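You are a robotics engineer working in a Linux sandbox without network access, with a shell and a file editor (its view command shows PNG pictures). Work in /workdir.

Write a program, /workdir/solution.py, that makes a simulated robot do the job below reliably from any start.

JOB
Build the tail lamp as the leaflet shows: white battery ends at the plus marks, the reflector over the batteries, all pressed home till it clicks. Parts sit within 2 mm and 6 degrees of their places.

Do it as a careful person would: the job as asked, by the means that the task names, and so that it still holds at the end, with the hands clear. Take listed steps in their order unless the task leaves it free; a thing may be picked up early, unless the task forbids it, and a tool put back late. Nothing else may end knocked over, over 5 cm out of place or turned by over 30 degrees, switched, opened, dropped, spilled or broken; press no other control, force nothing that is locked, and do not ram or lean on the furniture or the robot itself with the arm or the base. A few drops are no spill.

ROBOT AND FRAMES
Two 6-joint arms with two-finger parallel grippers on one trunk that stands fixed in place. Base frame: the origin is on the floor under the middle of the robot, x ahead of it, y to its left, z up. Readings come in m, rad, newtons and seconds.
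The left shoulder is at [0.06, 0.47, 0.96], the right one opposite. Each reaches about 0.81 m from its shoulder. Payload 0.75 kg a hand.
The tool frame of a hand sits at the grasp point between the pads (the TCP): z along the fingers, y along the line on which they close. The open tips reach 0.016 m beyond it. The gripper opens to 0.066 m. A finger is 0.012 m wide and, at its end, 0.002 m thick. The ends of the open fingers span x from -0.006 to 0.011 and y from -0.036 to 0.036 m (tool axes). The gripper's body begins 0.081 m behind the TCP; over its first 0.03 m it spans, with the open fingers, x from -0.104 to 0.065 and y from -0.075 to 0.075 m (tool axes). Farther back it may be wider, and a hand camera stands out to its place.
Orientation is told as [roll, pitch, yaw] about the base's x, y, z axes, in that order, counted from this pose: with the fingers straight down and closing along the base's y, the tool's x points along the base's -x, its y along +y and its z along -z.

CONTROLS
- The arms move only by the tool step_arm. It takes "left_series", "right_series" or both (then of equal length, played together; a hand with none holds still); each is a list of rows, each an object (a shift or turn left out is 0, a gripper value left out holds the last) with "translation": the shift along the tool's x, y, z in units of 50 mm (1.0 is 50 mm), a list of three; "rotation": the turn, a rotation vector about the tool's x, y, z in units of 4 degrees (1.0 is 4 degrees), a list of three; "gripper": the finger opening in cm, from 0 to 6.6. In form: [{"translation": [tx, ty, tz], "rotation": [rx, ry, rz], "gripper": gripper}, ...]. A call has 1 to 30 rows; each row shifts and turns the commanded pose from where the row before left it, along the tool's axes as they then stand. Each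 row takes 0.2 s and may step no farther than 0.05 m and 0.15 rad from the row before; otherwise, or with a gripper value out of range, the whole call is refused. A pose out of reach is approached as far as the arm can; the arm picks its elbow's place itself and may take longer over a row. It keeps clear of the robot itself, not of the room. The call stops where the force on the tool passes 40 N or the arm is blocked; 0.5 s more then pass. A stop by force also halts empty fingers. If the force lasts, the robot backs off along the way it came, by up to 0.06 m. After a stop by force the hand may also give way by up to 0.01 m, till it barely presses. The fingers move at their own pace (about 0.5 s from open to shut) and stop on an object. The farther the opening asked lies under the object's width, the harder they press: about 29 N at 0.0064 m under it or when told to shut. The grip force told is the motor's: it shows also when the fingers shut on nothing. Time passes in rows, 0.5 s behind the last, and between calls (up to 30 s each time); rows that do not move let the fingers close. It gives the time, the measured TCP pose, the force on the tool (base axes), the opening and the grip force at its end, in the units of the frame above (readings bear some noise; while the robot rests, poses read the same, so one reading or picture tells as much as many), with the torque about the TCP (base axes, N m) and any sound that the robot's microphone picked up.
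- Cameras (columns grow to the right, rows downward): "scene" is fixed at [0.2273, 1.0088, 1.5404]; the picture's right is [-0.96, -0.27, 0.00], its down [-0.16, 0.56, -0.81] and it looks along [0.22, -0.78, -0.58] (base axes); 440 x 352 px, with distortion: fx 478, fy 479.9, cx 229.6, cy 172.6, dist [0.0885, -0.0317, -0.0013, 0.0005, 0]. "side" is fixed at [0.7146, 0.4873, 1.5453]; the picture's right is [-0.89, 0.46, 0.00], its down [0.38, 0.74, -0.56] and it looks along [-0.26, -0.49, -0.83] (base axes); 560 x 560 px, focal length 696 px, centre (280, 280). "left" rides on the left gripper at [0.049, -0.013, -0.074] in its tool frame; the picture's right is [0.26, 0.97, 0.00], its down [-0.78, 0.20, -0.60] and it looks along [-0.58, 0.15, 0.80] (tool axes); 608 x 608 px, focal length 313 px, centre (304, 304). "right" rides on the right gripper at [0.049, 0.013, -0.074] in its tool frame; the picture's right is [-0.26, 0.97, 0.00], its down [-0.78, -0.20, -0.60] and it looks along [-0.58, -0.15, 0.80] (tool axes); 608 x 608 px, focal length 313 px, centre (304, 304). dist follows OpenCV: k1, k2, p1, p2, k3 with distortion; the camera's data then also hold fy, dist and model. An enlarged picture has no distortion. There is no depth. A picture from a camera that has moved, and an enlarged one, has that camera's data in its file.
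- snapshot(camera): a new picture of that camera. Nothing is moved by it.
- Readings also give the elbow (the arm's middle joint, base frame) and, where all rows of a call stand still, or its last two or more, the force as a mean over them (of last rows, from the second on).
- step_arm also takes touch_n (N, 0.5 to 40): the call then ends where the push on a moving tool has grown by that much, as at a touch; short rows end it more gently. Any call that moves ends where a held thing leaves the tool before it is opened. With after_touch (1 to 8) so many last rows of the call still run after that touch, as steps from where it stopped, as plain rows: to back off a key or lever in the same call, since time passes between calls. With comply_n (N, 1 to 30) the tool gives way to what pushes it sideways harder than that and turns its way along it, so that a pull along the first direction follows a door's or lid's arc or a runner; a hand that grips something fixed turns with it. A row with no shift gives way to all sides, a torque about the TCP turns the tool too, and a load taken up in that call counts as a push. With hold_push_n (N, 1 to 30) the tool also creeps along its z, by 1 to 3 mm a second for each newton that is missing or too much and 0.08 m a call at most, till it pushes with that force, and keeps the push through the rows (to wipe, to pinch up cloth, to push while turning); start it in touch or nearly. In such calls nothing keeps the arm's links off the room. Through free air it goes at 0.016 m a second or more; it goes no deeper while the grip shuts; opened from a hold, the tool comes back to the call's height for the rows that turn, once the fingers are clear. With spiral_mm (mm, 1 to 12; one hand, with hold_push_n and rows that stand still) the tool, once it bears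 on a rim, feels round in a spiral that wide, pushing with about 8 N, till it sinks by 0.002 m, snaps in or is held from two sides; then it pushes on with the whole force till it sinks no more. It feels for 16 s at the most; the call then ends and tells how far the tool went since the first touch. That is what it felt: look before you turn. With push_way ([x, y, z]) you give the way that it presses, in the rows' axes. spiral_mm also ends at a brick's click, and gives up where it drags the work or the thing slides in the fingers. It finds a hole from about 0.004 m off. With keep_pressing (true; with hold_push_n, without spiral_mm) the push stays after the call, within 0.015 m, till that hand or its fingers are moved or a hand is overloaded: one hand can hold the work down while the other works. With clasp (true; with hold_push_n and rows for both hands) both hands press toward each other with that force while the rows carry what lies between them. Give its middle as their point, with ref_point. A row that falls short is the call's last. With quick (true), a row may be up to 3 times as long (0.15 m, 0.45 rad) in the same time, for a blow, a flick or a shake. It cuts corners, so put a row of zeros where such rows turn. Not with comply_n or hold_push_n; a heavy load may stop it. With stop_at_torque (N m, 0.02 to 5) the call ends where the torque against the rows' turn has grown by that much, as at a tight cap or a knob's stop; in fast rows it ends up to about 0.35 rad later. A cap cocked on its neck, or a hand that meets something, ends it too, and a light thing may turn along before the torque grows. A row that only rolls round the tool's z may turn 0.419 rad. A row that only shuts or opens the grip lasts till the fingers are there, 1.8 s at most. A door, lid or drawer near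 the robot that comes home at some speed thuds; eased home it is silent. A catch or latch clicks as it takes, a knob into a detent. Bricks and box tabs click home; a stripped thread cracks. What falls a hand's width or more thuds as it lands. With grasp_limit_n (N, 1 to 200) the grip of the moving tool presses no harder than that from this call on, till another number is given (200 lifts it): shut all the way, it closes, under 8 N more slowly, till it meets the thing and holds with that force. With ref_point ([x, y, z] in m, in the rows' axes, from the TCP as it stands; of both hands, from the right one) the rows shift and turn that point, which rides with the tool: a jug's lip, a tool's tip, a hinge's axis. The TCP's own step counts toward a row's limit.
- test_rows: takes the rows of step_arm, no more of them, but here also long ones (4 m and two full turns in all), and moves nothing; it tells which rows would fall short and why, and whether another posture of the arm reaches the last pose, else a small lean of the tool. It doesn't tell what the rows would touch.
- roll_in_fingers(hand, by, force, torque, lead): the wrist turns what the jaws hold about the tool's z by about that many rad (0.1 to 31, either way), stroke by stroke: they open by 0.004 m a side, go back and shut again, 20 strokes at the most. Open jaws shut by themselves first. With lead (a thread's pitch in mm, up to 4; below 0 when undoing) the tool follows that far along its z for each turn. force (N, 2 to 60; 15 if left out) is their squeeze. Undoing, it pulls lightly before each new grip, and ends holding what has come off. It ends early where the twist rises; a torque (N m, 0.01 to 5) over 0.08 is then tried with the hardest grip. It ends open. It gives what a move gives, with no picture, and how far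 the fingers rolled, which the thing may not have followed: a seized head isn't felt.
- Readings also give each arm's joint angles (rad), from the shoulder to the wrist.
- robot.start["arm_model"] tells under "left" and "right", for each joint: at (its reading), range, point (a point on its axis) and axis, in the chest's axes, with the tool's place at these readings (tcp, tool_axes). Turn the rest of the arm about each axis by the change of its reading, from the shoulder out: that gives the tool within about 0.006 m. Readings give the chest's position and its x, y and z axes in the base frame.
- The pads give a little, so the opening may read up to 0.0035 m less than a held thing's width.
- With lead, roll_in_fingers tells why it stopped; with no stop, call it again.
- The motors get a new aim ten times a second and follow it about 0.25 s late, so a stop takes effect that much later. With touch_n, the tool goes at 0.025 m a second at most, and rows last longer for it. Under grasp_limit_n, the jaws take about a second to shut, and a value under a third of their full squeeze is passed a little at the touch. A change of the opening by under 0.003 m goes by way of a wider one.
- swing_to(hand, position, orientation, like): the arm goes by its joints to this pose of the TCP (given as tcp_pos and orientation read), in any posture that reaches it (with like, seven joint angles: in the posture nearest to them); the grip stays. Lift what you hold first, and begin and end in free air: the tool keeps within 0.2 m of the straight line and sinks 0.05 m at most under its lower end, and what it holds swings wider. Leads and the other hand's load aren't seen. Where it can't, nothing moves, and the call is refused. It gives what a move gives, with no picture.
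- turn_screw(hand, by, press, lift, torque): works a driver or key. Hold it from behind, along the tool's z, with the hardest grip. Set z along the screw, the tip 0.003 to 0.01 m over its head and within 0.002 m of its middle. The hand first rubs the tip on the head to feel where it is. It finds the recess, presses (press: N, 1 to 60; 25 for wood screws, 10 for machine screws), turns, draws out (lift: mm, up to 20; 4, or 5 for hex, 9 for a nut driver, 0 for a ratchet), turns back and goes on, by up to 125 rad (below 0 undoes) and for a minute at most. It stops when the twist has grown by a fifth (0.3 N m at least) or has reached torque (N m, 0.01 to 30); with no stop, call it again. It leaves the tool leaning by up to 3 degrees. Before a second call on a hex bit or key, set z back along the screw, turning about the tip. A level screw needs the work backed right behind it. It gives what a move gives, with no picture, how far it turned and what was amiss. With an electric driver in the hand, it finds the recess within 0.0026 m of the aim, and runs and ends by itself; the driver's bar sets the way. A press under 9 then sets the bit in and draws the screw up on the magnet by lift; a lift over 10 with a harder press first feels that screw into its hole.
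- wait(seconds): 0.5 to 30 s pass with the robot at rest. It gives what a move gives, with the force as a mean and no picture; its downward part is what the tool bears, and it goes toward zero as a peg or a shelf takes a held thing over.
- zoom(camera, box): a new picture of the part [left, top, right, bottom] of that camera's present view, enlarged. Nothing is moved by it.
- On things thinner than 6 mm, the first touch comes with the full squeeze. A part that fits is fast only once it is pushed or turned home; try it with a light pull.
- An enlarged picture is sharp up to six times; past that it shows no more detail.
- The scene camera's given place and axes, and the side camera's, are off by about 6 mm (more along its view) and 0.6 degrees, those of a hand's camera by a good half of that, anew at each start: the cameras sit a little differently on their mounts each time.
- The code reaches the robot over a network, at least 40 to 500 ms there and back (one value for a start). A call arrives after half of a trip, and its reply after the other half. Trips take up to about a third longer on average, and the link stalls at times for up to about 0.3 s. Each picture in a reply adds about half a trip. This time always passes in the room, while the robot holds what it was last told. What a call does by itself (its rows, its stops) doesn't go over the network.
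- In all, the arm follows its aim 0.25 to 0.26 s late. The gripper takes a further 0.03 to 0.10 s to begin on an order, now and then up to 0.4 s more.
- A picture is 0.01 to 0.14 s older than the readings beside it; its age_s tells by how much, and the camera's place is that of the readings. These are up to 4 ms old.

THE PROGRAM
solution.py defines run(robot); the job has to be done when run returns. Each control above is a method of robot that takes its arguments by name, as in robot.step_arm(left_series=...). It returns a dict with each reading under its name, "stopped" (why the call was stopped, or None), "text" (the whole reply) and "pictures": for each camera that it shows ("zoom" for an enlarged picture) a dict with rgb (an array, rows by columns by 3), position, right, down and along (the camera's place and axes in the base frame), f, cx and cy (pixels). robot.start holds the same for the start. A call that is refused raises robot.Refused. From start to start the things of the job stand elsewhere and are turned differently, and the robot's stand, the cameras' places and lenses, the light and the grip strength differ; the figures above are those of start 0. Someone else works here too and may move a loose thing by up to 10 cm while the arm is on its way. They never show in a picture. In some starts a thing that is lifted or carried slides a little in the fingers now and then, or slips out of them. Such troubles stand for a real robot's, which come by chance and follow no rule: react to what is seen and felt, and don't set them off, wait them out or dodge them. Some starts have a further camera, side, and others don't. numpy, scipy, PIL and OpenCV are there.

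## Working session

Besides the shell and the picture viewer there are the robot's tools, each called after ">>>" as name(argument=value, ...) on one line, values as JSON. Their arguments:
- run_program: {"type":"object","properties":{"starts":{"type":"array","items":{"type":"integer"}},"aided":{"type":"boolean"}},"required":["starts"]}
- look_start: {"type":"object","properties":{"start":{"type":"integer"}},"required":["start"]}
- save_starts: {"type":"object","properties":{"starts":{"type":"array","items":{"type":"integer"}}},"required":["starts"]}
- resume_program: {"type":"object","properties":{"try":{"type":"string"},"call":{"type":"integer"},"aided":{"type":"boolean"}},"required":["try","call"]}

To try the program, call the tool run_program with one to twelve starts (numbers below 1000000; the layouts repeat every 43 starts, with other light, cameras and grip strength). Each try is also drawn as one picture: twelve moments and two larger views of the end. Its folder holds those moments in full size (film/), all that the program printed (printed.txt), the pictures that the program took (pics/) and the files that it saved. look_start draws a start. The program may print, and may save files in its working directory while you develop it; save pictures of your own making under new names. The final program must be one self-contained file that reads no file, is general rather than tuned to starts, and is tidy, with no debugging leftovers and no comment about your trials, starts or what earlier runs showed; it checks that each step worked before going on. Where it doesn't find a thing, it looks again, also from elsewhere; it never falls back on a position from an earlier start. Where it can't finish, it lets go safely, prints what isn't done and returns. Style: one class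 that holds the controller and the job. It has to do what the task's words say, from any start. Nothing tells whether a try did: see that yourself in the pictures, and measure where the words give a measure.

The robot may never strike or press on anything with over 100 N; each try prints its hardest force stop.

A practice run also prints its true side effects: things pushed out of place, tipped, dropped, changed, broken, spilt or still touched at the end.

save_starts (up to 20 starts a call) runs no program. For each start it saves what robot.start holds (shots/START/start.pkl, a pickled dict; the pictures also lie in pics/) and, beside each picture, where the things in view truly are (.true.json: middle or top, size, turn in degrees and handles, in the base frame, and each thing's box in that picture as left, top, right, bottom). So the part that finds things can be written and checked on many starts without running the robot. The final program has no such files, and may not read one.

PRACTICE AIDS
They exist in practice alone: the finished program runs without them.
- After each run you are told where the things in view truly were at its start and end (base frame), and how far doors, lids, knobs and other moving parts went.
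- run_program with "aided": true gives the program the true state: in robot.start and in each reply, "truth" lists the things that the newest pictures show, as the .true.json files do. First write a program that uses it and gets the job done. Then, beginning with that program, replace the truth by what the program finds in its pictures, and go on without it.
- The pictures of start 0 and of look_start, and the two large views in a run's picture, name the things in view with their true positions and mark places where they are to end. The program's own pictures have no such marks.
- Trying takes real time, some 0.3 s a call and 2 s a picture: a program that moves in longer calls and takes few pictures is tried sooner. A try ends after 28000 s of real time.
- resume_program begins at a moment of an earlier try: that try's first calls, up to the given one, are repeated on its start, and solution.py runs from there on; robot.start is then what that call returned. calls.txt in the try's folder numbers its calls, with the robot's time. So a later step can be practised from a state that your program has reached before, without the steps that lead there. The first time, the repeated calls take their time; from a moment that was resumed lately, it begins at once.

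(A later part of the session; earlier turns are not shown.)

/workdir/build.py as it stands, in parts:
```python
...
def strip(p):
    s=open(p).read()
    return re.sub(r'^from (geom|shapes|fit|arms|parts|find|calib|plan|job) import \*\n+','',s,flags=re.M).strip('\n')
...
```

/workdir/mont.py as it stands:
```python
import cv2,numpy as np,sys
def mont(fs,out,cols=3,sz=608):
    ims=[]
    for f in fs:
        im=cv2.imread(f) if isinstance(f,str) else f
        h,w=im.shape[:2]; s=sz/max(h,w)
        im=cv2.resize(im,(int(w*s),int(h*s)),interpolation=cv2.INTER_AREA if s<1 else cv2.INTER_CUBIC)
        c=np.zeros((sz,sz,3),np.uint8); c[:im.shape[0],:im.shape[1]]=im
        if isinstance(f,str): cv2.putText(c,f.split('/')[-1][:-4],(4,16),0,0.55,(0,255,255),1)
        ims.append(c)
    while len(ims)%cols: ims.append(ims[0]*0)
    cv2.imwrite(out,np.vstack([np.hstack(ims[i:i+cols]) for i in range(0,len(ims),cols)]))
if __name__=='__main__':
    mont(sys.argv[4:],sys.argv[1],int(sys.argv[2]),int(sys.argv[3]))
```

```bash
cd /workdir; cat > sm.py <<'E'
import sys,re
for f in sys.argv[1:]:
    print('==',f)
    for l in open(f'runs/{f}/printed.txt'):
        if re.search(r'MOVE|Trouble|FIT_IN|lowered|PULL|SURVEY|END|Giving|built|Not done|seat_seen|put_down|Error|While|stopped [^N]|Traceback',l):
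            l=re.sub(r'from \(.*?\) ','',l); l=re.sub(r'seat_seen.*OFF','seat_seen OFF',l); l=l.replace(' heel0','').replace('to None ','')
            print(l.strip()[:150])
E
python3 sm.py 020_start2 020_start4 020_start12
```

```text
== 020_start2
52 SURVEY base(424 114 737.1 -4°) battery(368 -6 754.4 100°) battery(324 -14 754.7 -80°) circuit board(446 262 753.9 -82°) mirror block(273 -102 737.4
52 MOVE battery left x0 yaw180 lean-0 w14 clock 113.6
81   lowered [ 2.2 -1.7 11.1]
90   lowered [-0.1  0.1  5.2]
97  FIT_IN None clicks 1 clock 226.1
97 MOVE battery left x0 yaw180 lean-0 w14 clock 226.1
117   lowered [-0.2  0.1  5. ]
124  FIT_IN None clicks 2 clock 284.5
124 MOVE circuit board left x0 yaw180 lean-0 w38 clock 284.5
144   lowered [ 0.3 -0.2  1.5]
150  FIT_IN None clicks 3 clock 344.6
150 MOVE mirror block left x0 yaw90 lean16 w22 clock 344.6
172   lowered [0.1 0.3 0.3]
179   seat_seen OFF [ 0.5  0.1  0.1 -0.  -0.  -0.5]
179  FIT_IN None clicks 3 clock 413.3
179 MOVE seal left x0 yaw180 lean-0 w58 clock 413.3
202   lowered [-0.6 -0.6  2.6]
209   seat_seen OFF [-0.4 -0.8  0.4  0.2  0.1 -0.2]
209  FIT_IN None clicks 3 clock 492.3
209 MOVE lens left x18 yaw0 lean16 w58 clock 492.3
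239   lowered [-1.9 -0.9  3.1]
249   lowered [-2.  -2.2  3.5]
263   lowered [-4.6 -1.4  3.3]
280   lowered raised
280  FIT_IN raised clicks 3 clock 672.1
Trouble: a pose is out of the left arm's reach.
280  put_down (451 6 738.3 82°)
289 MOVE lens right x-18 yaw180 lean16 w58 to (302 102 738.8 40°) clock 690.7
[call 299 heard None stopped stopped in row 9 (right hand): the held thing left the tool; the commanded pose is now the measured one ]
Trouble: the lens is not in the fingers.
327 SURVEY lens(452 5 738.6 81°) table 738.9 clock 777.3
327 MOVE lens right x0 yaw180 lean16 w58 to (302 87 738.9 40°) clock 777.3
344  put_down (302 87 738.9 40°)
355 MOVE lens left x0 yaw180 lean-0 w58 clock 845.2
Trouble: the lens is not where it was.
387 SURVEY lens(335 149 737.9 40°) table 738.9 clock 919.2
387 MOVE lens left x0 yaw180 lean8 w58 clock 919.2
[call 401 heard None stopped stopped in row 9 (left hand): the held thing left the tool; the commanded pose is now the measured one ]
401  FIT_IN raised clicks 3 clock 962.1
Trouble: the lens is not in the fingers.
426 SURVEY lens(349 134 740.6 30°) table 738.9 clock 1006.3
426 MOVE lens left x0 yaw0 lean-0 w58 clock 1006.3
[call 439 heard None stopped stopped in row 8 (left hand): the held thing left the tool; the commanded pose is now the measured one ]
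Trouble: the lens is not in the fingers.
465 SURVEY lens(350 133 740.4 31°) table 738.7 clock 1099.5
465 MOVE lens left x-18 yaw180 lean-0 w58 clock 1099.5
486   lowered [ 0.6 -0.3  1.3]
492  FIT_IN None clicks 4 clock 1165.5
492 MOVE reflector left x0 yaw180 lean-0 w44 clock 1165.5
526   lowered [ 0.5 -0.9  2.2]
533  FIT_IN None clicks 5 clock 1255.3
The lamp is built.
534 END clock 1260.0
== 020_start4
51 SURVEY base(405 21 737.8 13°) battery(362 -164 755.6 -69°) battery(405 -149 754.4 111°) circuit board(392 210 754.7 -81°) mirror block(307 -15 737.
51 MOVE base left x0 yaw180 lean8 w58 to (320 18 737.5 -100°) clock 139.6
60  put_down (320 18 737.5 -100°)
75 MOVE battery right x0 yaw0 lean16 w14 clock 229.8
89  FIT_IN raised clicks 0 clock 284.0
Trouble: the lamp is not where it was.
89  put_down (362 -162 757.3 -69°)
122 SURVEY base(325 15 740.3 -100°) table 739.8 clock 387.9
122 MOVE battery right x0 yaw0 lean8 w14 clock 387.9
135  FIT_IN raised clicks 0 clock 438.7
Trouble: the lamp is not where it was.
135  put_down (362 -161 757.9 -69°)
168 SURVEY base(326 15 741.4 -100°) table 740.8 clock 541.0
168 MOVE battery right x0 yaw180 lean-8 w14 clock 541.0
207   lowered [-1.   0.4 10. ]
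217   lowered [-0.3 -0.2  4.9]
224  FIT_IN None clicks 1 clock 710.1
224 MOVE battery right x0 yaw180 lean-8 w14 clock 710.1
254   lowered [-0.7 -0.2  6.1]
261  FIT_IN None clicks 2 clock 826.3
261 MOVE circuit board left x0 yaw180 lean-0 w38 clock 826.3
313   lowered raised
313  FIT_IN raised clicks 2 clock 997.3
Trouble: the lamp is not where it was.
313  put_down (391 213 757.6 -81°)
353 SURVEY base(334 40 740.6 -98°) table 740.4 clock 1112.3
353 MOVE circuit board left x0 yaw-90 lean-0 w38 clock 1112.3
374   lowered [0.4 0.2 1.4]
380  FIT_IN None clicks 3 clock 1202.5
380 MOVE mirror block right x0 yaw0 lean-0 w37 clock 1202.5
385 MOVE mirror block right x0 yaw0 lean-0 w37 clock 1229.3
406   lowered [-0.3  0.1  0.3]
413   seat_seen OFF [ 0.4  0.1  0.1  0.   0.1 -0.1]
413  FIT_IN None clicks 3 clock 1301.4
413 MOVE seal left x0 yaw180 lean-0 w58 clock 1301.4
439   lowered [-0.6 -1.4  6.5]
460   lowered [-0.4  0.6  5.3]
471   lowered [-0.7  0.4  2.8]
478   seat_seen OFF [-0.6  0.4  0.2  0.1 -0.1  0.1]
478  FIT_IN None clicks 3 clock 1481.8
478 MOVE lens right x0 yaw0 lean16 w58 clock 1481.8
514   lowered [0.7 0.7 1.4]
520  FIT_IN None clicks 4 clock 1597.4
520 MOVE reflector left x0 yaw180 lean-0 w44 clock 1597.4
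556   lowered [-0.2 -0.1  0.4]
561  FIT_IN None clicks 5 clock 1706.1
The lamp is built.
562 END clock 1712.2
== 020_start12
54 SURVEY base(581 69 740.3 -146°) battery(452 -125 758.2 80°) battery(407 -118 758.0 -99°) circuit board(320 115 758.1 -86°) mirror block(340 -106 74
54 MOVE base left x53 yaw-90 lean24 w2 to (348 -33 740.5 180°) clock 117.1
65  put_down (348 -33 740.5 180°)
75 MOVE battery right x0 yaw180 lean-0 w14 clock 191.9
101   lowered [-1.5 -1.5 10.7]
107   lowered [-1.6 -1.7 11.6]
114   lowered [-0.6 -0.8 10.7]
126   lowered [-0.1 -0.5  5.2]
133  FIT_IN None clicks 1 clock 318.4
133 MOVE battery right x0 yaw0 lean-0 w14 clock 318.4
163   lowered [-0.  -0.2  5.2]
170  FIT_IN None clicks 2 clock 407.4
170 MOVE circuit board left x0 yaw-90 lean8 w38 clock 407.4
216   lowered [ 0.  -0.4  2.8]
222  FIT_IN None clicks 3 clock 528.0
222 MOVE mirror block right x0 yaw90 lean-0 w22 clock 528.0
249   lowered [-0.3 -0.4  0.5]
256   seat_seen OFF [-0.2 -0.5  0.1 -0.   0.   0.7]
256  FIT_IN None clicks 3 clock 602.2
256 MOVE seal left x0 yaw180 lean-8 w58 clock 602.2
288   lowered [-0.9  0.3  6.7]
298   lowered [-2.   0.1  3.8]
305   seat_seen OFF raised
305  FIT_IN raised clicks 3 clock 724.8
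Trouble: the seal is not seen down in its place.
308 MOVE seal right x0 yaw0 lean-0 w58 clock 732.6
339   lowered [ 0.6 -0.6  3. ]
346   seat_seen OFF [ 0.1 -0.2  0.3  0.2  0.1  0.2]
346  FIT_IN None clicks 3 clock 819.6
348 PULL lens right x0 yaw90 lean16 w0 (602 -178 737.7 106°) (545 -195 738.0 106°)
Trouble: the lens is not where it was.
384 SURVEY lens(589 -183 738.3 107°) table 739.1 clock 899.2
386 PULL lens right x0 yaw90 lean16 w0 (587 -182 738.0 107°) (545 -195 738.3 107°)
397 MOVE lens right x-18 yaw180 lean16 w58 clock 937.0
424   lowered [0.  0.3 3.6]
433   lowered [-0.3 -0.6  1.4]
439  FIT_IN None clicks 4 clock 1034.4
439 MOVE reflector right x0 yaw0 lean8 w44 clock 1034.4
500   lowered [-0.3 -0.5  1.4]
506  FIT_IN None clicks 5 clock 1187.9
The lamp is built.
507 END clock 1193.4
```

```bash
cd /workdir; awk '$1>=60 && $1<=90 || $1>=168 && $1<=224 || $1>=261 && $1<=314' runs/020_start4/printed.txt | cut -c1-250; ls runs/020_start4/d00[78]* runs/020_start4/d03[01]*
```

```text
  60   held 0.48/1425[ 0.2  0.1  0.9  0.2 -0.2 -0.1] width 57.0
  60  put_down (320 18 737.5 -100°)
  63   held 0.47/1437[-0.  -0.   0.  -0.1  0.  -0. ] width 57.0
  69    home False 6 [-2.8 -1.9 -4.2 -0.1  0.5 -0.3] q3 1.37
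  72    grip 68.0 -> 66.1
  75   sight base far True 0.48/1586[ 1.1 -0.2  9.4 -6.7 -5.1 -0.2] 0.18/1499[-3.4  2.9  1.2 -2.2 -3.6  5.3] (322 14 746.7 -100°)
  75 MOVE battery right x0 yaw0 lean16 heel0 w14 from (361 -161 756.7 -69°) to None clock 229.8
  78   sight base far True 0.44/1063[ 0.3  1.6 -0.5  0.7  1.1  0. ] 0.15/1092[ 6.6  1.  -3.2  0.7 -0.3 -3.2] (324 14 745.4 -100°)
  80   sight battery far True 0.50/172[ 2.8  3.2 -0.2  0.  -1.1 -0.2] 0.51/172[ 2.1  1.5 -0.   0.  -1.3  6. ] (362 -162 757.3 -69°)
  82   sight battery near True 0.52/176[ 0.3 -0.7  0.   0.   0.  -0. ] (362 -162 757.3 -69°)
  83    grip 28.0 -> 28.0
  85    grip 0.0 -> 13.0
  87   held 0.43/126[ 0.8 -0.2 -0.4  0.   0.   0.2] width 13.0
  89   cmp 0.45/126[ 0.1 -0.  -0.1  0.  -0.   0. ] 0.21/729[-1.   0.4  5.2 -1.   0.2  0.6] 0.17/733[-1.9  0.6  3.7 -0.4  1.   1.1] REL None
  89  FIT_IN raised clicks 0 clock 284.0
  89  put_down (362 -162 757.3 -69°)
 168   cand base 0.07/1670 0.06/1605 | 
 168 SURVEY base(326 15 741.4 -100°) table 740.8 clock 541.0
 168 MOVE battery right x0 yaw180 lean-8 heel0 w14 from (363 -159 757.9 -69°) to None clock 541.0
 170   sight base far True 0.50/1376[ 1.9 -2.4  6.4 -6.  -3.9 -0.1] 0.27/1470[-3.2 -0.1  0.8 -1.1 -4.7  5.1] (323 14 747.6 -100°)
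 172   sight battery far True 0.52/154[ 0.5  0.2 -1.8 -0.  -0.6  0.4] 0.53/154[ 0.5  0.2 -1.8 -0.  -0.8  6.4] (363 -159 756.4 -69°)
 174   sight battery near True 0.47/158[-0.2  0.3 -0.  -0.   0.2 -0.2] (363 -159 756.7 -69°)
 175    grip 28.0 -> 28.1
 177    grip 0.0 -> 13.1
 179   held 0.52/111[ 0.  -0.2  0.4 -0.  -0.7 -0.5] width 13.1
 181   cmp 0.47/112[-0.  -0.1  0.1 -0.   0.2  0.1] 0.26/590[-0.3 -0.8  1.  -0.4 -0.9  0.1] 0.26/590[-0.3 -0.8  1.  -0.4 -0.9  0.1] REL [ 2.8  2.9 25.4  0.6  1.1  0.1]
 183    home True 2 [-0.9 -1.1  0.8 -0.1  0.1 -0.3] q3 1.06
 186    home True 2 [-0.   0.4  1.   0.3  0.5  0.1] q3 1.05
 187   cmp 0.50/111[ 0.   0.   0.  -0.   0.1  0.1] 0.30/626[ 1.   0.1  0.1 -0.  -0.4 -0.1] 0.32/613[ 1.   0.3  4.7 -0.9 -0.7  0.2] REL [-0.7 -1.   8.7  0.7  0.3 -0.2]
 193    home True 6 [ 0.2 -0.2 -0.3 -0.   0.1 -0. ] q3 1.03
 194   cmp 0.50/111[-0.1  0.   0.1  0.   0.2  0.1] 0.32/632[-0.   0.5 -0.1 -0.3 -0.1  0.2] 0.43/605[ 0.1  0.1  0.3 -3.  -1.1  0.2] REL [ 0.2 -1.3 15.   3.   1.2 -0.1]
 204    home False 10 [-0.4 -0.8  1.2  0.1  0.2  0.1] q3 0.95
 205   cmp 0.50/111[ 0.  -0.   0.  -0.   0.2  0.1] 0.46/628[ 0.2  0.1 -0.2 -0.6 -0.2  0.3] REL [ 0.4  0.6 13.1  0.5  0.2 -0.3]
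 207   cmp 0.50/110[-0.   0.   0.1 -0.   0.2  0.1] 0.47/622[ 0.3 -0.   0.3  1.3 -2.  -0.3] REL [-1.   0.4 10.  -1.2  2.5  0.2]
 207   lowered [-1.   0.4 10. ]
 209   cmp 0.53/110[ 0.  -0.  -0.  -0.   0.1  0. ] 0.49/627[-0.   0.1 -0.7 -1.7  1.6  0.5] REL [-0.4 -1.4 13.9  0.3  0.2 -0.2]
 213    home True 3 [ 0.3 -0.2  0.4  0.  -0.1  0. ] q3 0.91
 214   cmp 0.51/110[-0.  0.  0.  0.  0.  0.] 0.47/660[ 0.   0.2  0.1 -0.3  0.1  0. ] REL [-0.3 -0.  13.3  0.2  0.  -0. ]
 217   cmp 0.38/107[-0.1 -0.  -0.1 -0.   0.2  0.2] 0.52/107[ 0.1 -0.  -0.1  0.   3.5 -0.1] 0.39/661[-1.9  0.2  0.6  0.4 -0.5 -2. ] REL [-0.3 -0.2  4.9 -0.2  4.5  2. ]
 217   lowered [-0.3 -0.2  4.9]
 218    bear 6 z 761.8 [-3.3 -3.   7.2]
 219    bear 12 z 758.0 [ 0.7  5.4 11.8]
 222    grip 20.0 -> 19.9
 224  FIT_IN None clicks 1 clock 710.1
 224 MOVE battery right x0 yaw180 lean-8 heel0 w14 from (405 -146 757.4 111°) to None clock 710.1
 261  FIT_IN None clicks 2 clock 826.3
 261 MOVE circuit board left x0 yaw180 lean-0 heel0 w38 from (392 213 757.5 -81°) to None clock 826.3
 265   sight base far True 0.51/904[ 2.6  1.3  2.1 -2.1 -0.2  0.1] 0.51/905[-0.3 -0.2  2.3 -3.7 -4.7  4.3] (327 7 746.5 -101°)
 267   sight circuit board far True 0.60/393[-2.2 -3.  -0.9 -0.3 -0.1 -0. ] 0.60/393[ 2.4  0.1 -0.9 -0.4 -0.1 -5.9] (391 213 757.2 -81°)
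 269   sight circuit board near True 0.59/393[-0.6 -0.4  0.1 -0.2  0.1 -0. ] (391 213 757.6 -81°)
 270    grip 52.0 -> 52.2
 272    grip 0.0 -> 37.3
 274   held 0.60/325[-0.1  0.1  0.8  0.9 -0.1  0.1] width 37.3
 276   cmp 0.58/325[-0.1 -0.   0.   0.   0.2  0. ] 0.29/411[ 0.5  2.  -1.7 -0.5 -0.5  0.5] 0.29/411[ 0.5  2.  -1.7 -0.5 -0.5  0.5] REL [-0.2 -1.1 21.7  1.1  1.1 -0.4]
 287    home False 10 [-1.9 -2.3 -3.9 -0.5  0.8  0.4] q3 0.92
 288   cmp 0.38/326[ 0.7  0.1  0.6 -0.1  0.6  0. ] 0.56/341[-0.1 -0.1  0.9 -1.4  5.5 -0.2] 0.26/395[-0.1 -1.   0.5 -0.1 -0.1 -1.1] 0.28/398[-0.  -1.   0.6 -0.5 -0.7 -1.4] REL [ 2.   3.8 11.2 -0.4  5.3  0.8]
 298    home False 10 [ 3.1 -2.6 -0.7 -0.4 -0.4 -0.1] q3 1.10
 299   cmp 0.52/342[ 0.2  0.1  0.4 -0.4  1.   0.1] 0.15/407[-1.2  1.4  0.8  0.  -0.   1. ] 0.28/450[-9.4  0.8  0.7 -1.1 -0.6  2.6] REL [ 6.8 -0.2  7.3  1.2  1.9 -2.3]
 301    home True 2 [ 0.2 -0.   0.9 -0.  -0.4 -0.2] q3 1.15
 302   cmp 0.53/341[-0.2 -0.   0.3 -0.2 -0.2  0.1] 0.26/408[-0.3  0.4  0.3 -0.2 -0.2  1. ] 0.46/428[-7.4 -1.8  5.3 -1.5 -1.5  0.5] REL [ 7.4  1.2  0.4  1.3  1.8 -0.2]
 312    home False 10 [ 3.6  2.7  4.5  0.2 -0.6 -0.4] q3 1.22
 313   cmp 0.57/342[ 0.   0.   0.  -0.1 -0.  -0. ] 0.14/514[ 0.9 -0.7  0.2  0.1 -0.  -0.5] 0.21/446[-10.3   1.   -3.2   0.5  -0.1  -0.6] REL None
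 313   lowered raised
 313  FIT_IN raised clicks 2 clock 997.3
 313  put_down (391 213 757.6 -81°)
runs/020_start4/d0075_sight_base.jpg
runs/020_start4/d0078_sight_base.jpg
runs/020_start4/d0080_sight_battery.jpg
runs/020_start4/d0082_sight_battery.jpg
runs/020_start4/d0087_held.jpg
runs/020_start4/d0089_cmp.jpg
runs/020_start4/d0302_cmp.jpg
runs/020_start4/d0313_cmp.jpg
runs/020_start4/d0315_held.jpg
```

```bash
cd /workdir/runs/020_start4; python3 ../../mont.py ../../v/a.png 4 480 $(ls d00[789]*.jpg | head -5) $(ls d03[01]*cmp.jpg | tail -3)
```

```text
(no output)
```

View /workdir/v/a.png

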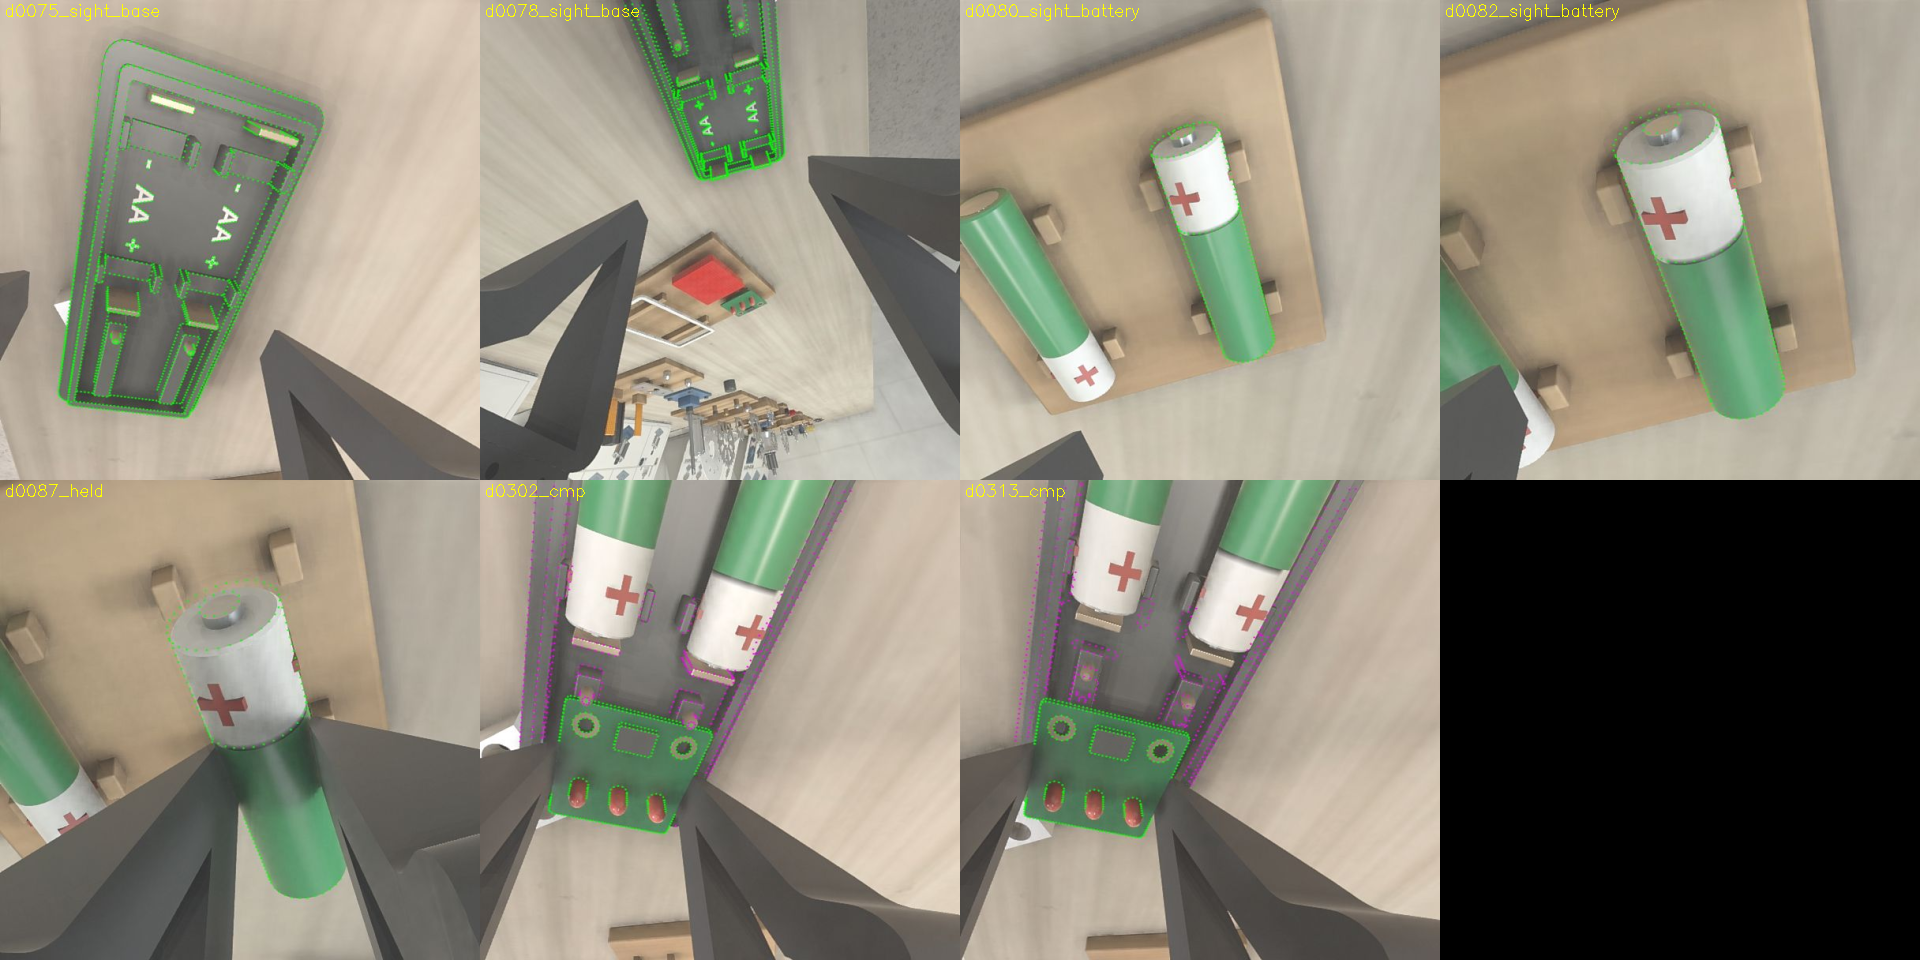

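```bash
cd /workdir; awk '$1>=209 && $1<=281' runs/020_start2/printed.txt | cut -c1-230
```

```text
 209   seat_seen 0.48/1294[ 0.2  3.3  0.3  0.4 -0.3 -0. ] 0.75/314[-0.3 -0.8  1.  -0.   0.3 -0.2] 0.75/323[-0.3 -0.8 -5.1 -0.2  0.3 -0.2] 0.68/269[-0.4 -0.8  0.4  0.2  0.1 -0.2] OFF [-0.4 -0.8  0.4  0.2  0.1 -0.2]
 209  FIT_IN None clicks 3 clock 492.3
 209 MOVE lens left x18 yaw0 lean16 heel0 w58 from (448 7 738.0 81°) to None clock 492.3
 212   sight base far True 0.48/1874[-0.8 -0.4  0.1 -0.5  0.1  0. ] 0.48/1873[ 1.4  3.1  0.1 -0.2 -0.3  5.8] (420 129 739.3 -9°)
 214   sight lens far True 0.54/676[-1.2 -2.4  1.5  0.1  0.2  0.1] 0.22/675[-6.5  3.9  0.9 -1.9 -0.3 -5.8] (451 6 738.7 82°)
 216    home True 1 [ 1.1  0.6 -0.4 -0.  -0.1 -0.2] q3 0.96
 217   sight lens near True 0.52/672[ 0.  -0.  -0.  -0.1  0.   0. ] (451 6 738.3 82°)
 225    home True 8 [-0.2  0.1  0.6 -0.2  0.1 -0.4] q3 0.97
 227    grip 0.0 -> 57.1
 229   held 0.51/629[ 0.3 -0.   0.4  0.1 -0.  -0.4] width 57.1
 231   cmp 0.51/629[ 0.1 -0.   0.1 -0.1 -0.   0. ] 0.39/249[ 0.1  0.3  0.4  0.3  0.1 -0.2] REL [ 0.4  0.5 20.3 -0.4  0.1  0.3]
 232       rel [-2.5  2.6  9.2 -3.2 -1.6 -0.2] [ 9.4 -7.9 -4.6]
 233       rel [-2.   2.3  9.3 -3.4 -1.7 -0.3] [ 1.2 -0.8 -1.6]
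 233    home True 1 [ 0.4 -0.7 -0.3  0.1  0.2  0.2] q3 1.10
 234   cmp 0.52/630[ 0.  -0.   0.  -0.  -0.   0.1] 0.39/270[ 0.  -0.2 -0.3 -0.   0.1  0. ] REL [-2.   2.5  9.6 -3.3 -1.9 -0.3]
 235       rel [-2.4  1.3  6.6 -3.5 -1.6  0.1] [-7.8  7.1  2. ]
 236       rel [-2.3  1.4  4.9 -3.4 -1.6  0.1] [-4.9  3.4  1.9]
 236    home True 1 [ 0.7  0.3 -0.4  0.2  0.1 -0.1] q3 1.10
 237       rel [ 1.4 -2.2  5.6 -3.7 -1.3 -0.2] [-2.8  2.1  3.1]
 238       rel [ 7.4 -4.1  3.3 -0.3  0.   0.3] [-11.7   9.8   4. ]
 239   cmp 0.52/629[-0.  -0.  -0.  -0.1 -0.  -0. ] 0.40/244[4.7 1.4 0.1 0.  0.3 0.4] REL [-1.9 -0.9  3.1 -0.5 -0.3 -0.1]
 239   lowered [-1.9 -0.9  3.1]
 241   cmp 0.51/629[ 0. -0. -0.  0. -0. -0.] 0.44/244[-0.3 -0.2 -0.1 -0.1  0.3  0.1] REL [-1.9 -0.6 10.9 -0.2 -0.2 -0.4]
 242       rel [-2.1  1.7 10.  -3.3 -1.4  0.2] [12.4 -9.7 -3.9]
 243   cmp 0.52/629[-0. -0.  0. -0.  0.  0.] 0.38/270[ 0.1 -0.4  0.2 -0.1  0.1  0.1] REL [-2.3  2.1  9.8 -3.2 -1.5  0.1]
 244       rel [-1.3  2.1  6.3 -3.4 -1.6 -0.4] [-10.9   8.    1.1]
 245       rel [-1.9  2.5  3.3 -3.3 -1.6 -0.2] [11.1 -8.8 -1.7]
 246       rel [-1.5  1.   4.4 -3.7 -1.7 -0.3] [ 5.8 -6.4 -1. ]
 246    home True 2 [-0.1  0.6  0.2  0.5  0.2  0.2] q3 1.01
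 247       rel [-0.2  0.6  6.1 -3.4 -1.  -0. ] [-6.9  6.4  2. ]
 248       rel [ 7.4 -5.   3.4 -0.2 -0.3  0.2] [-12.1  10.9   4. ]
 249   cmp 0.52/629[-0.  0. -0. -0. -0. -0.] 0.41/244[ 4.9  1.7 -0.1 -0.  -0.2 -0.3] REL [-2.  -2.2  3.5 -0.2 -0.1  0.4]
 249   lowered [-2.  -2.2  3.5]
 251   cmp 0.52/629[ 0.  0.  0.  0. -0. -0.] 0.41/243[ 0.3 -0.9  0.1  0.   0.   0.7] REL [-0.2 -2.5 13.2 -0.4 -0.6 -0.4]
 252       rel [-2.1  1.9  9.1 -2.9 -1.3  0. ] [ 12.4 -11.5  -4.3]
 253   cmp 0.51/629[-0. -0.  0. -0.  0.  0.] 0.42/270[-0.   0.  -0.2  0.  -0.1  0. ] REL [-2.   1.8  9.3 -2.9 -1.3  0. ]
 254       rel [-1.4  0.9  6.1 -3.3 -1.4 -0.2] [-2.4  2.3  2.9]
 255       rel [-0.7 -1.9  8.9 -3.8 -1.6 -0.2] [ 1.8 -1.8  2.5]
 256       rel [-1.1 -1.8  8.6 -3.7 -1.8 -0.2] [ 9.2 -8.1  4.7]
 257       rel [-3.3 -3.1  8.6 -3.7 -1.8 -0.4] [ 6.  -8.3  5.3]
 258       rel [ 0.9  2.   8.  -3.4 -2.1  0. ] [-11.    6.6   5.9]
 259       rel [ 4.7  5.2  7.6 -3.2 -2.6  0.2] [-4.5  3.9  4.3]
 260       rel [ 3.5  4.7  7.3 -3.  -2.4 -0.1] [-8.3  8.3  7.4]
 260    home False 6 [-5.1 -3.  -2.8 -0.2  0.9  0.1] q3 0.91
 261       rel [ 5.8  0.2  8.2 -3.3 -2.5 -0.2] [-1.6  3.4  6.6]
 262       rel [ 9.7 -5.2  7.4 -0.4 -0.8  0.1] [-11.7  10.2  10.7]
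 263   cmp 0.30/630[ 0.9 -0.3 -1.3  0.6  0.9  0.3] 0.51/621[ 0.2  0.3 -4.3  1.1  0.4  0.3] 0.11/245[-0.3  0.9 -0.4  0.1  0.1 -0.3] 0.39/244[10.   0.9 -0.2 -0.1  0.1 -0.5] REL [-4.6 -1.4  3.3  0.8 -0.5  1. ]
 263   lowered [-4.6 -1.4  3.3]
 265   cmp 0.52/621[ 0.  -0.  -0.1 -0.  -0.2 -0. ] 0.41/241[ 0.7 -0.4  0.6  0.2 -0.2 -0.2] REL [-4.4 -2.3  8.9  0.6 -0.5  1.1]
 266    home True 1 [-1.6  1.7 -0.9  0.1  0.9 -0.1] q3 0.61
 267       rel [-4.5  2.3  3.6 -2.7 -0.8 -0.2] [ 14.4 -11.5  -3.3]
 268       rel [-0.3  0.7  6.7 -3.3 -1.8 -0.1] [ 2.3 -2.6  1.2]
 269       rel [-2.9  2.3  8.2 -3.1 -1.4 -0. ] [-1.7  1.4  2. ]
 270       rel [-4.8  3.2  4.7 -3.  -1.1  0. ] [11.6 -9.5 -1. ]
 271       rel [-2.7  1.8  7.  -3.2 -1.5 -0. ] [ 9.4 -6.6 -1.8]
 272       rel [-1.2  1.3  9.1 -3.4 -1.9 -0.1] [ 2.5 -2.8  1.6]
 272    home True 5 [-0.5  0.3 -0.1  0.2  0.5  0. ] q3 0.80
 273   cmp 0.52/621[ 0.   0.   0.  -0.  -0.1  0. ] 0.43/268[ 0.5  0.  -0.1  0.  -0.1  0. ] REL [-1.5  1.4  9.2 -3.5 -1.9 -0.1]
 274       rel [-2.   2.   5.7 -3.2 -1.5  0. ] [-8.8  7.   2. ]
 275       rel [-1.9  2.2  2.8 -3.2 -1.7  0.2] [13.  -9.7 -0.6]
 276       rel [-2.7  2.7  3.  -3.2 -1.5  0. ] [ 4.4 -2.1 -0.9]
 277       rel [-2.1  1.2  2.9 -3.5 -1.6  0.1] [ 9.8 -7.6 -2.2]
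 278       rel [-0.3  1.   7.1 -3.5 -1.9 -0.1] [ 5.9 -4.9 -0.6]
 279       rel [-0.9  1.8  4.8 -3.4 -1.9 -0. ] [ 14.3 -10.    0.8]
 279    home True 5 [-0.7 -0.2 -0.3  0.2  0.4 -0. ] q3 0.80
 280       rel [ 0.3 -1.1  4.8 -3.1 -1.6 -0.3] [-2.9  2.6  1.5]
 280   lowered raised
 280  FIT_IN raised clicks 3 clock 672.1
 280  put_down (451 6 738.3 82°)
```

```bash
cd /workdir; awk '$1>=268 && $1<=307 || $1>=346&&$1<=360 || $1>=384 && $1<=397' runs/020_start12/printed.txt | cut -c1-230
```

```text
 271    home True 3 [ 0.   0.2 -0.3 -0.2  0.6 -0.1] q3 1.17
 272    grip 0.0 -> 56.9
 274   held 0.55/645[ 0.4  0.   0.4 -0.1 -0.2 -0. ] width 56.9
 276   cmp 0.55/645[ 0.   0.  -0.   0.1  0.   0. ] 0.43/1383[-0.2  0.2 -0.2  0.3  0.   0.1] REL [-2.4 -2.2 24.6 -0.   0.5 -0.3]
 280    home True 3 [ 0.5 -0.2 -0.3  0.2 -0.3  0.2] q3 1.21
 281   cmp 0.65/645[-0.   0.  -0.  -0.1  0.   0. ] 0.47/1384[-0.3  0.3 -0.   0.1 -0.1 -0. ] REL [ 1.4 -1.6 13.9  5.3  3.1 -0.2]
 282       rel [ 2.1 -0.  10.6  6.1  3.  -0.2] [ 1.1 -1.9  2.4]
 284       rel [ 3.3  2.6 11.9  6.6  3.  -0.3] [-3.2  3.9  5.3]
 285       rel [ 1.9 -1.6  7.4  5.5  2.6 -0. ] [-3.7  3.5  4.4]
 285    home True 3 [-0.3 -0.  -0.   0.2  0.  -0.1] q3 1.21
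 286       rel [-0.8  4.6 11.2  6.6  2.8 -0.2] [-3.5  3.8  8.5]
 287       rel [-6.   7.6  6.3  0.3  0.3 -0. ] [-8.  11.6  9.2]
 288   cmp 0.55/645[ 0.  -0.1  0.2 -0.1 -0.   0. ] 0.45/1095[-0.6  2.8 -0.2  0.1 -0.1  0.4] REL [-0.9  0.3  6.7  0.1  0.3 -0.4]
 288   lowered [-0.9  0.3  6.7]
 290   cmp 0.63/645[ 0.   0.1  0.  -0.2  0.1  0. ] 0.46/1203[ 0.1  0.4 -0.2 -0.1  0.   0. ] REL [-1.4  0.9 14.   0.1  0.2 -0.3]
 291       rel [ 0.3 -3.9 10.5  5.3  2.4  0.1] [  8.2 -12.9  -4.1]
 292    home True 1 [-0.3 -0.6  0.1 -0.1  0.  -0.1] q3 1.16
 293   cmp 0.66/645[-0.   0.  -0.  -0.1  0.   0. ] 0.46/1351[ 0.1  0.4  0.3 -0.   0.  -0.1] REL [ 1.8 -1.4 13.2  5.7  2.6  0.1]
 294       rel [ 1.8 -0.5  8.7  5.9  2.6 -0.3] [ 0.6 -1.1  2. ]
 295       rel [ 2.1 -0.7  7.7  5.9  2.7 -0.3] [ 0.8 -1.3 -0.7]
 295    home True 1 [-0.5 -0.9 -0.2 -0.1 -0.   0.1] q3 1.16
 296       rel [-1.5  2.3  9.6  5.9  2.7  0.2] [-2.3  4.1  5.2]
 297       rel [-4.9  7.4  3.7  0.2 -0.2 -0.2] [-8.7 12.9  6.2]
 298   cmp 0.46/645[ 0.2 -0.1  0.4 -0.2 -2.1  0.2] 0.49/648[-0.  -0.1  0.2  0.  -3.   0. ] 0.47/1084[ 1.6  2.8 -0.2  0.1  0.1  0.2] REL [-2.   0.1  3.8  0.  -0.2 -0.5]
 298   lowered [-2.   0.1  3.8]
 299    bear 10 z 747.3 [-2.2  6.9 14. ]
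 302    grip 64.0 -> 64.2
 305   seat_seen 0.45/1237[-0.4  2.2  0.3 -0.3  0.3 -0. ] 0.68/423[-2.9  0.2  3.9  0.3 -3.3  0.1] 0.68/424[-2.9  0.2 -2.4  0.2 -3.2  0.1] OFF raised
 305  FIT_IN raised clicks 3 clock 724.8
 307    grip 72.2 -> 64.2
 346   seat_seen 0.43/1423[-0.1  2.7  0.4 -1.7 -0.6 -0.2] 0.73/224[ 0.2 -0.3  0.4  1.9  1.   0.3] 0.69/225[ 0.1 -0.3 -5.4  0.3  1.   0.3] 0.64/211[ 0.1 -0.2  0.3  0.2  0.1  0.2] OFF [ 0.1 -0.2  0.3  0.2  0.1  0.2]
 346  FIT_IN None clicks 3 clock 819.6
 348   sight lens far True 0.53/716[ 1.6  1.2 -0.4 -0.2 -0.1 -0. ] 0.53/716[-3.   3.5 -0.4  0.2  0.1  0.8] (602 -178 737.7 106°)
 348 PULL lens right x0 yaw90 lean16 heel0 w0 (602 -178 737.7 106°) (545 -195 738.0 106°)
 351    home True 2 [ 0.4  0.7 -0.3 -0.5 -0.3  0.3] q3 0.93
 357   sight lens far False 0.08/709[-0.4  3.3 -0.1 -0.2  0.1  1.1] 0.16/685[-3.2 -6.9  4.7 -0.8 -0.1 -3.5] (545 -195 738.0 106°)
 359   sight lens far False 0.08/680[-4.9  6.1 -0.5  0.3  0.1  1.3] 0.01/742[-1.3  4.1 -1.9 -0.6 -0.3  0.3] (545 -195 738.0 106°)
 384   cand lens 0.53/752 0.30/753 0.29/785 0.28/784 | (589 -183 737.7 107°)1.40
 384 SURVEY lens(589 -183 738.3 107°) table 739.1 clock 899.2
 386   sight lens far True 0.54/716[ 1.1  1.7 -0.1 -0.2 -0.1  0. ] 0.54/716[-3.5  4.  -0.1  0.1  0.   2.3] (587 -182 738.0 107°)
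 386 PULL lens right x0 yaw90 lean16 heel0 w0 (587 -182 738.0 107°) (545 -195 738.3 107°)
 391    home False 4 [ 0.4 -2.5  1.3 -0.2 -0.3 -0.1] q3 1.10
 397   sight lens far True 0.08/712[-1.1 -1.2 -0.2  0.1  0.1  0.9] 0.50/691[  0.4  -6.5  -0.3   0.2   0.1 -12.5] (576 -186 738.1 107°)
 397 MOVE lens right x-18 yaw180 lean16 heel0 w58 from (576 -186 738.1 107°) to None clock 937.0
```

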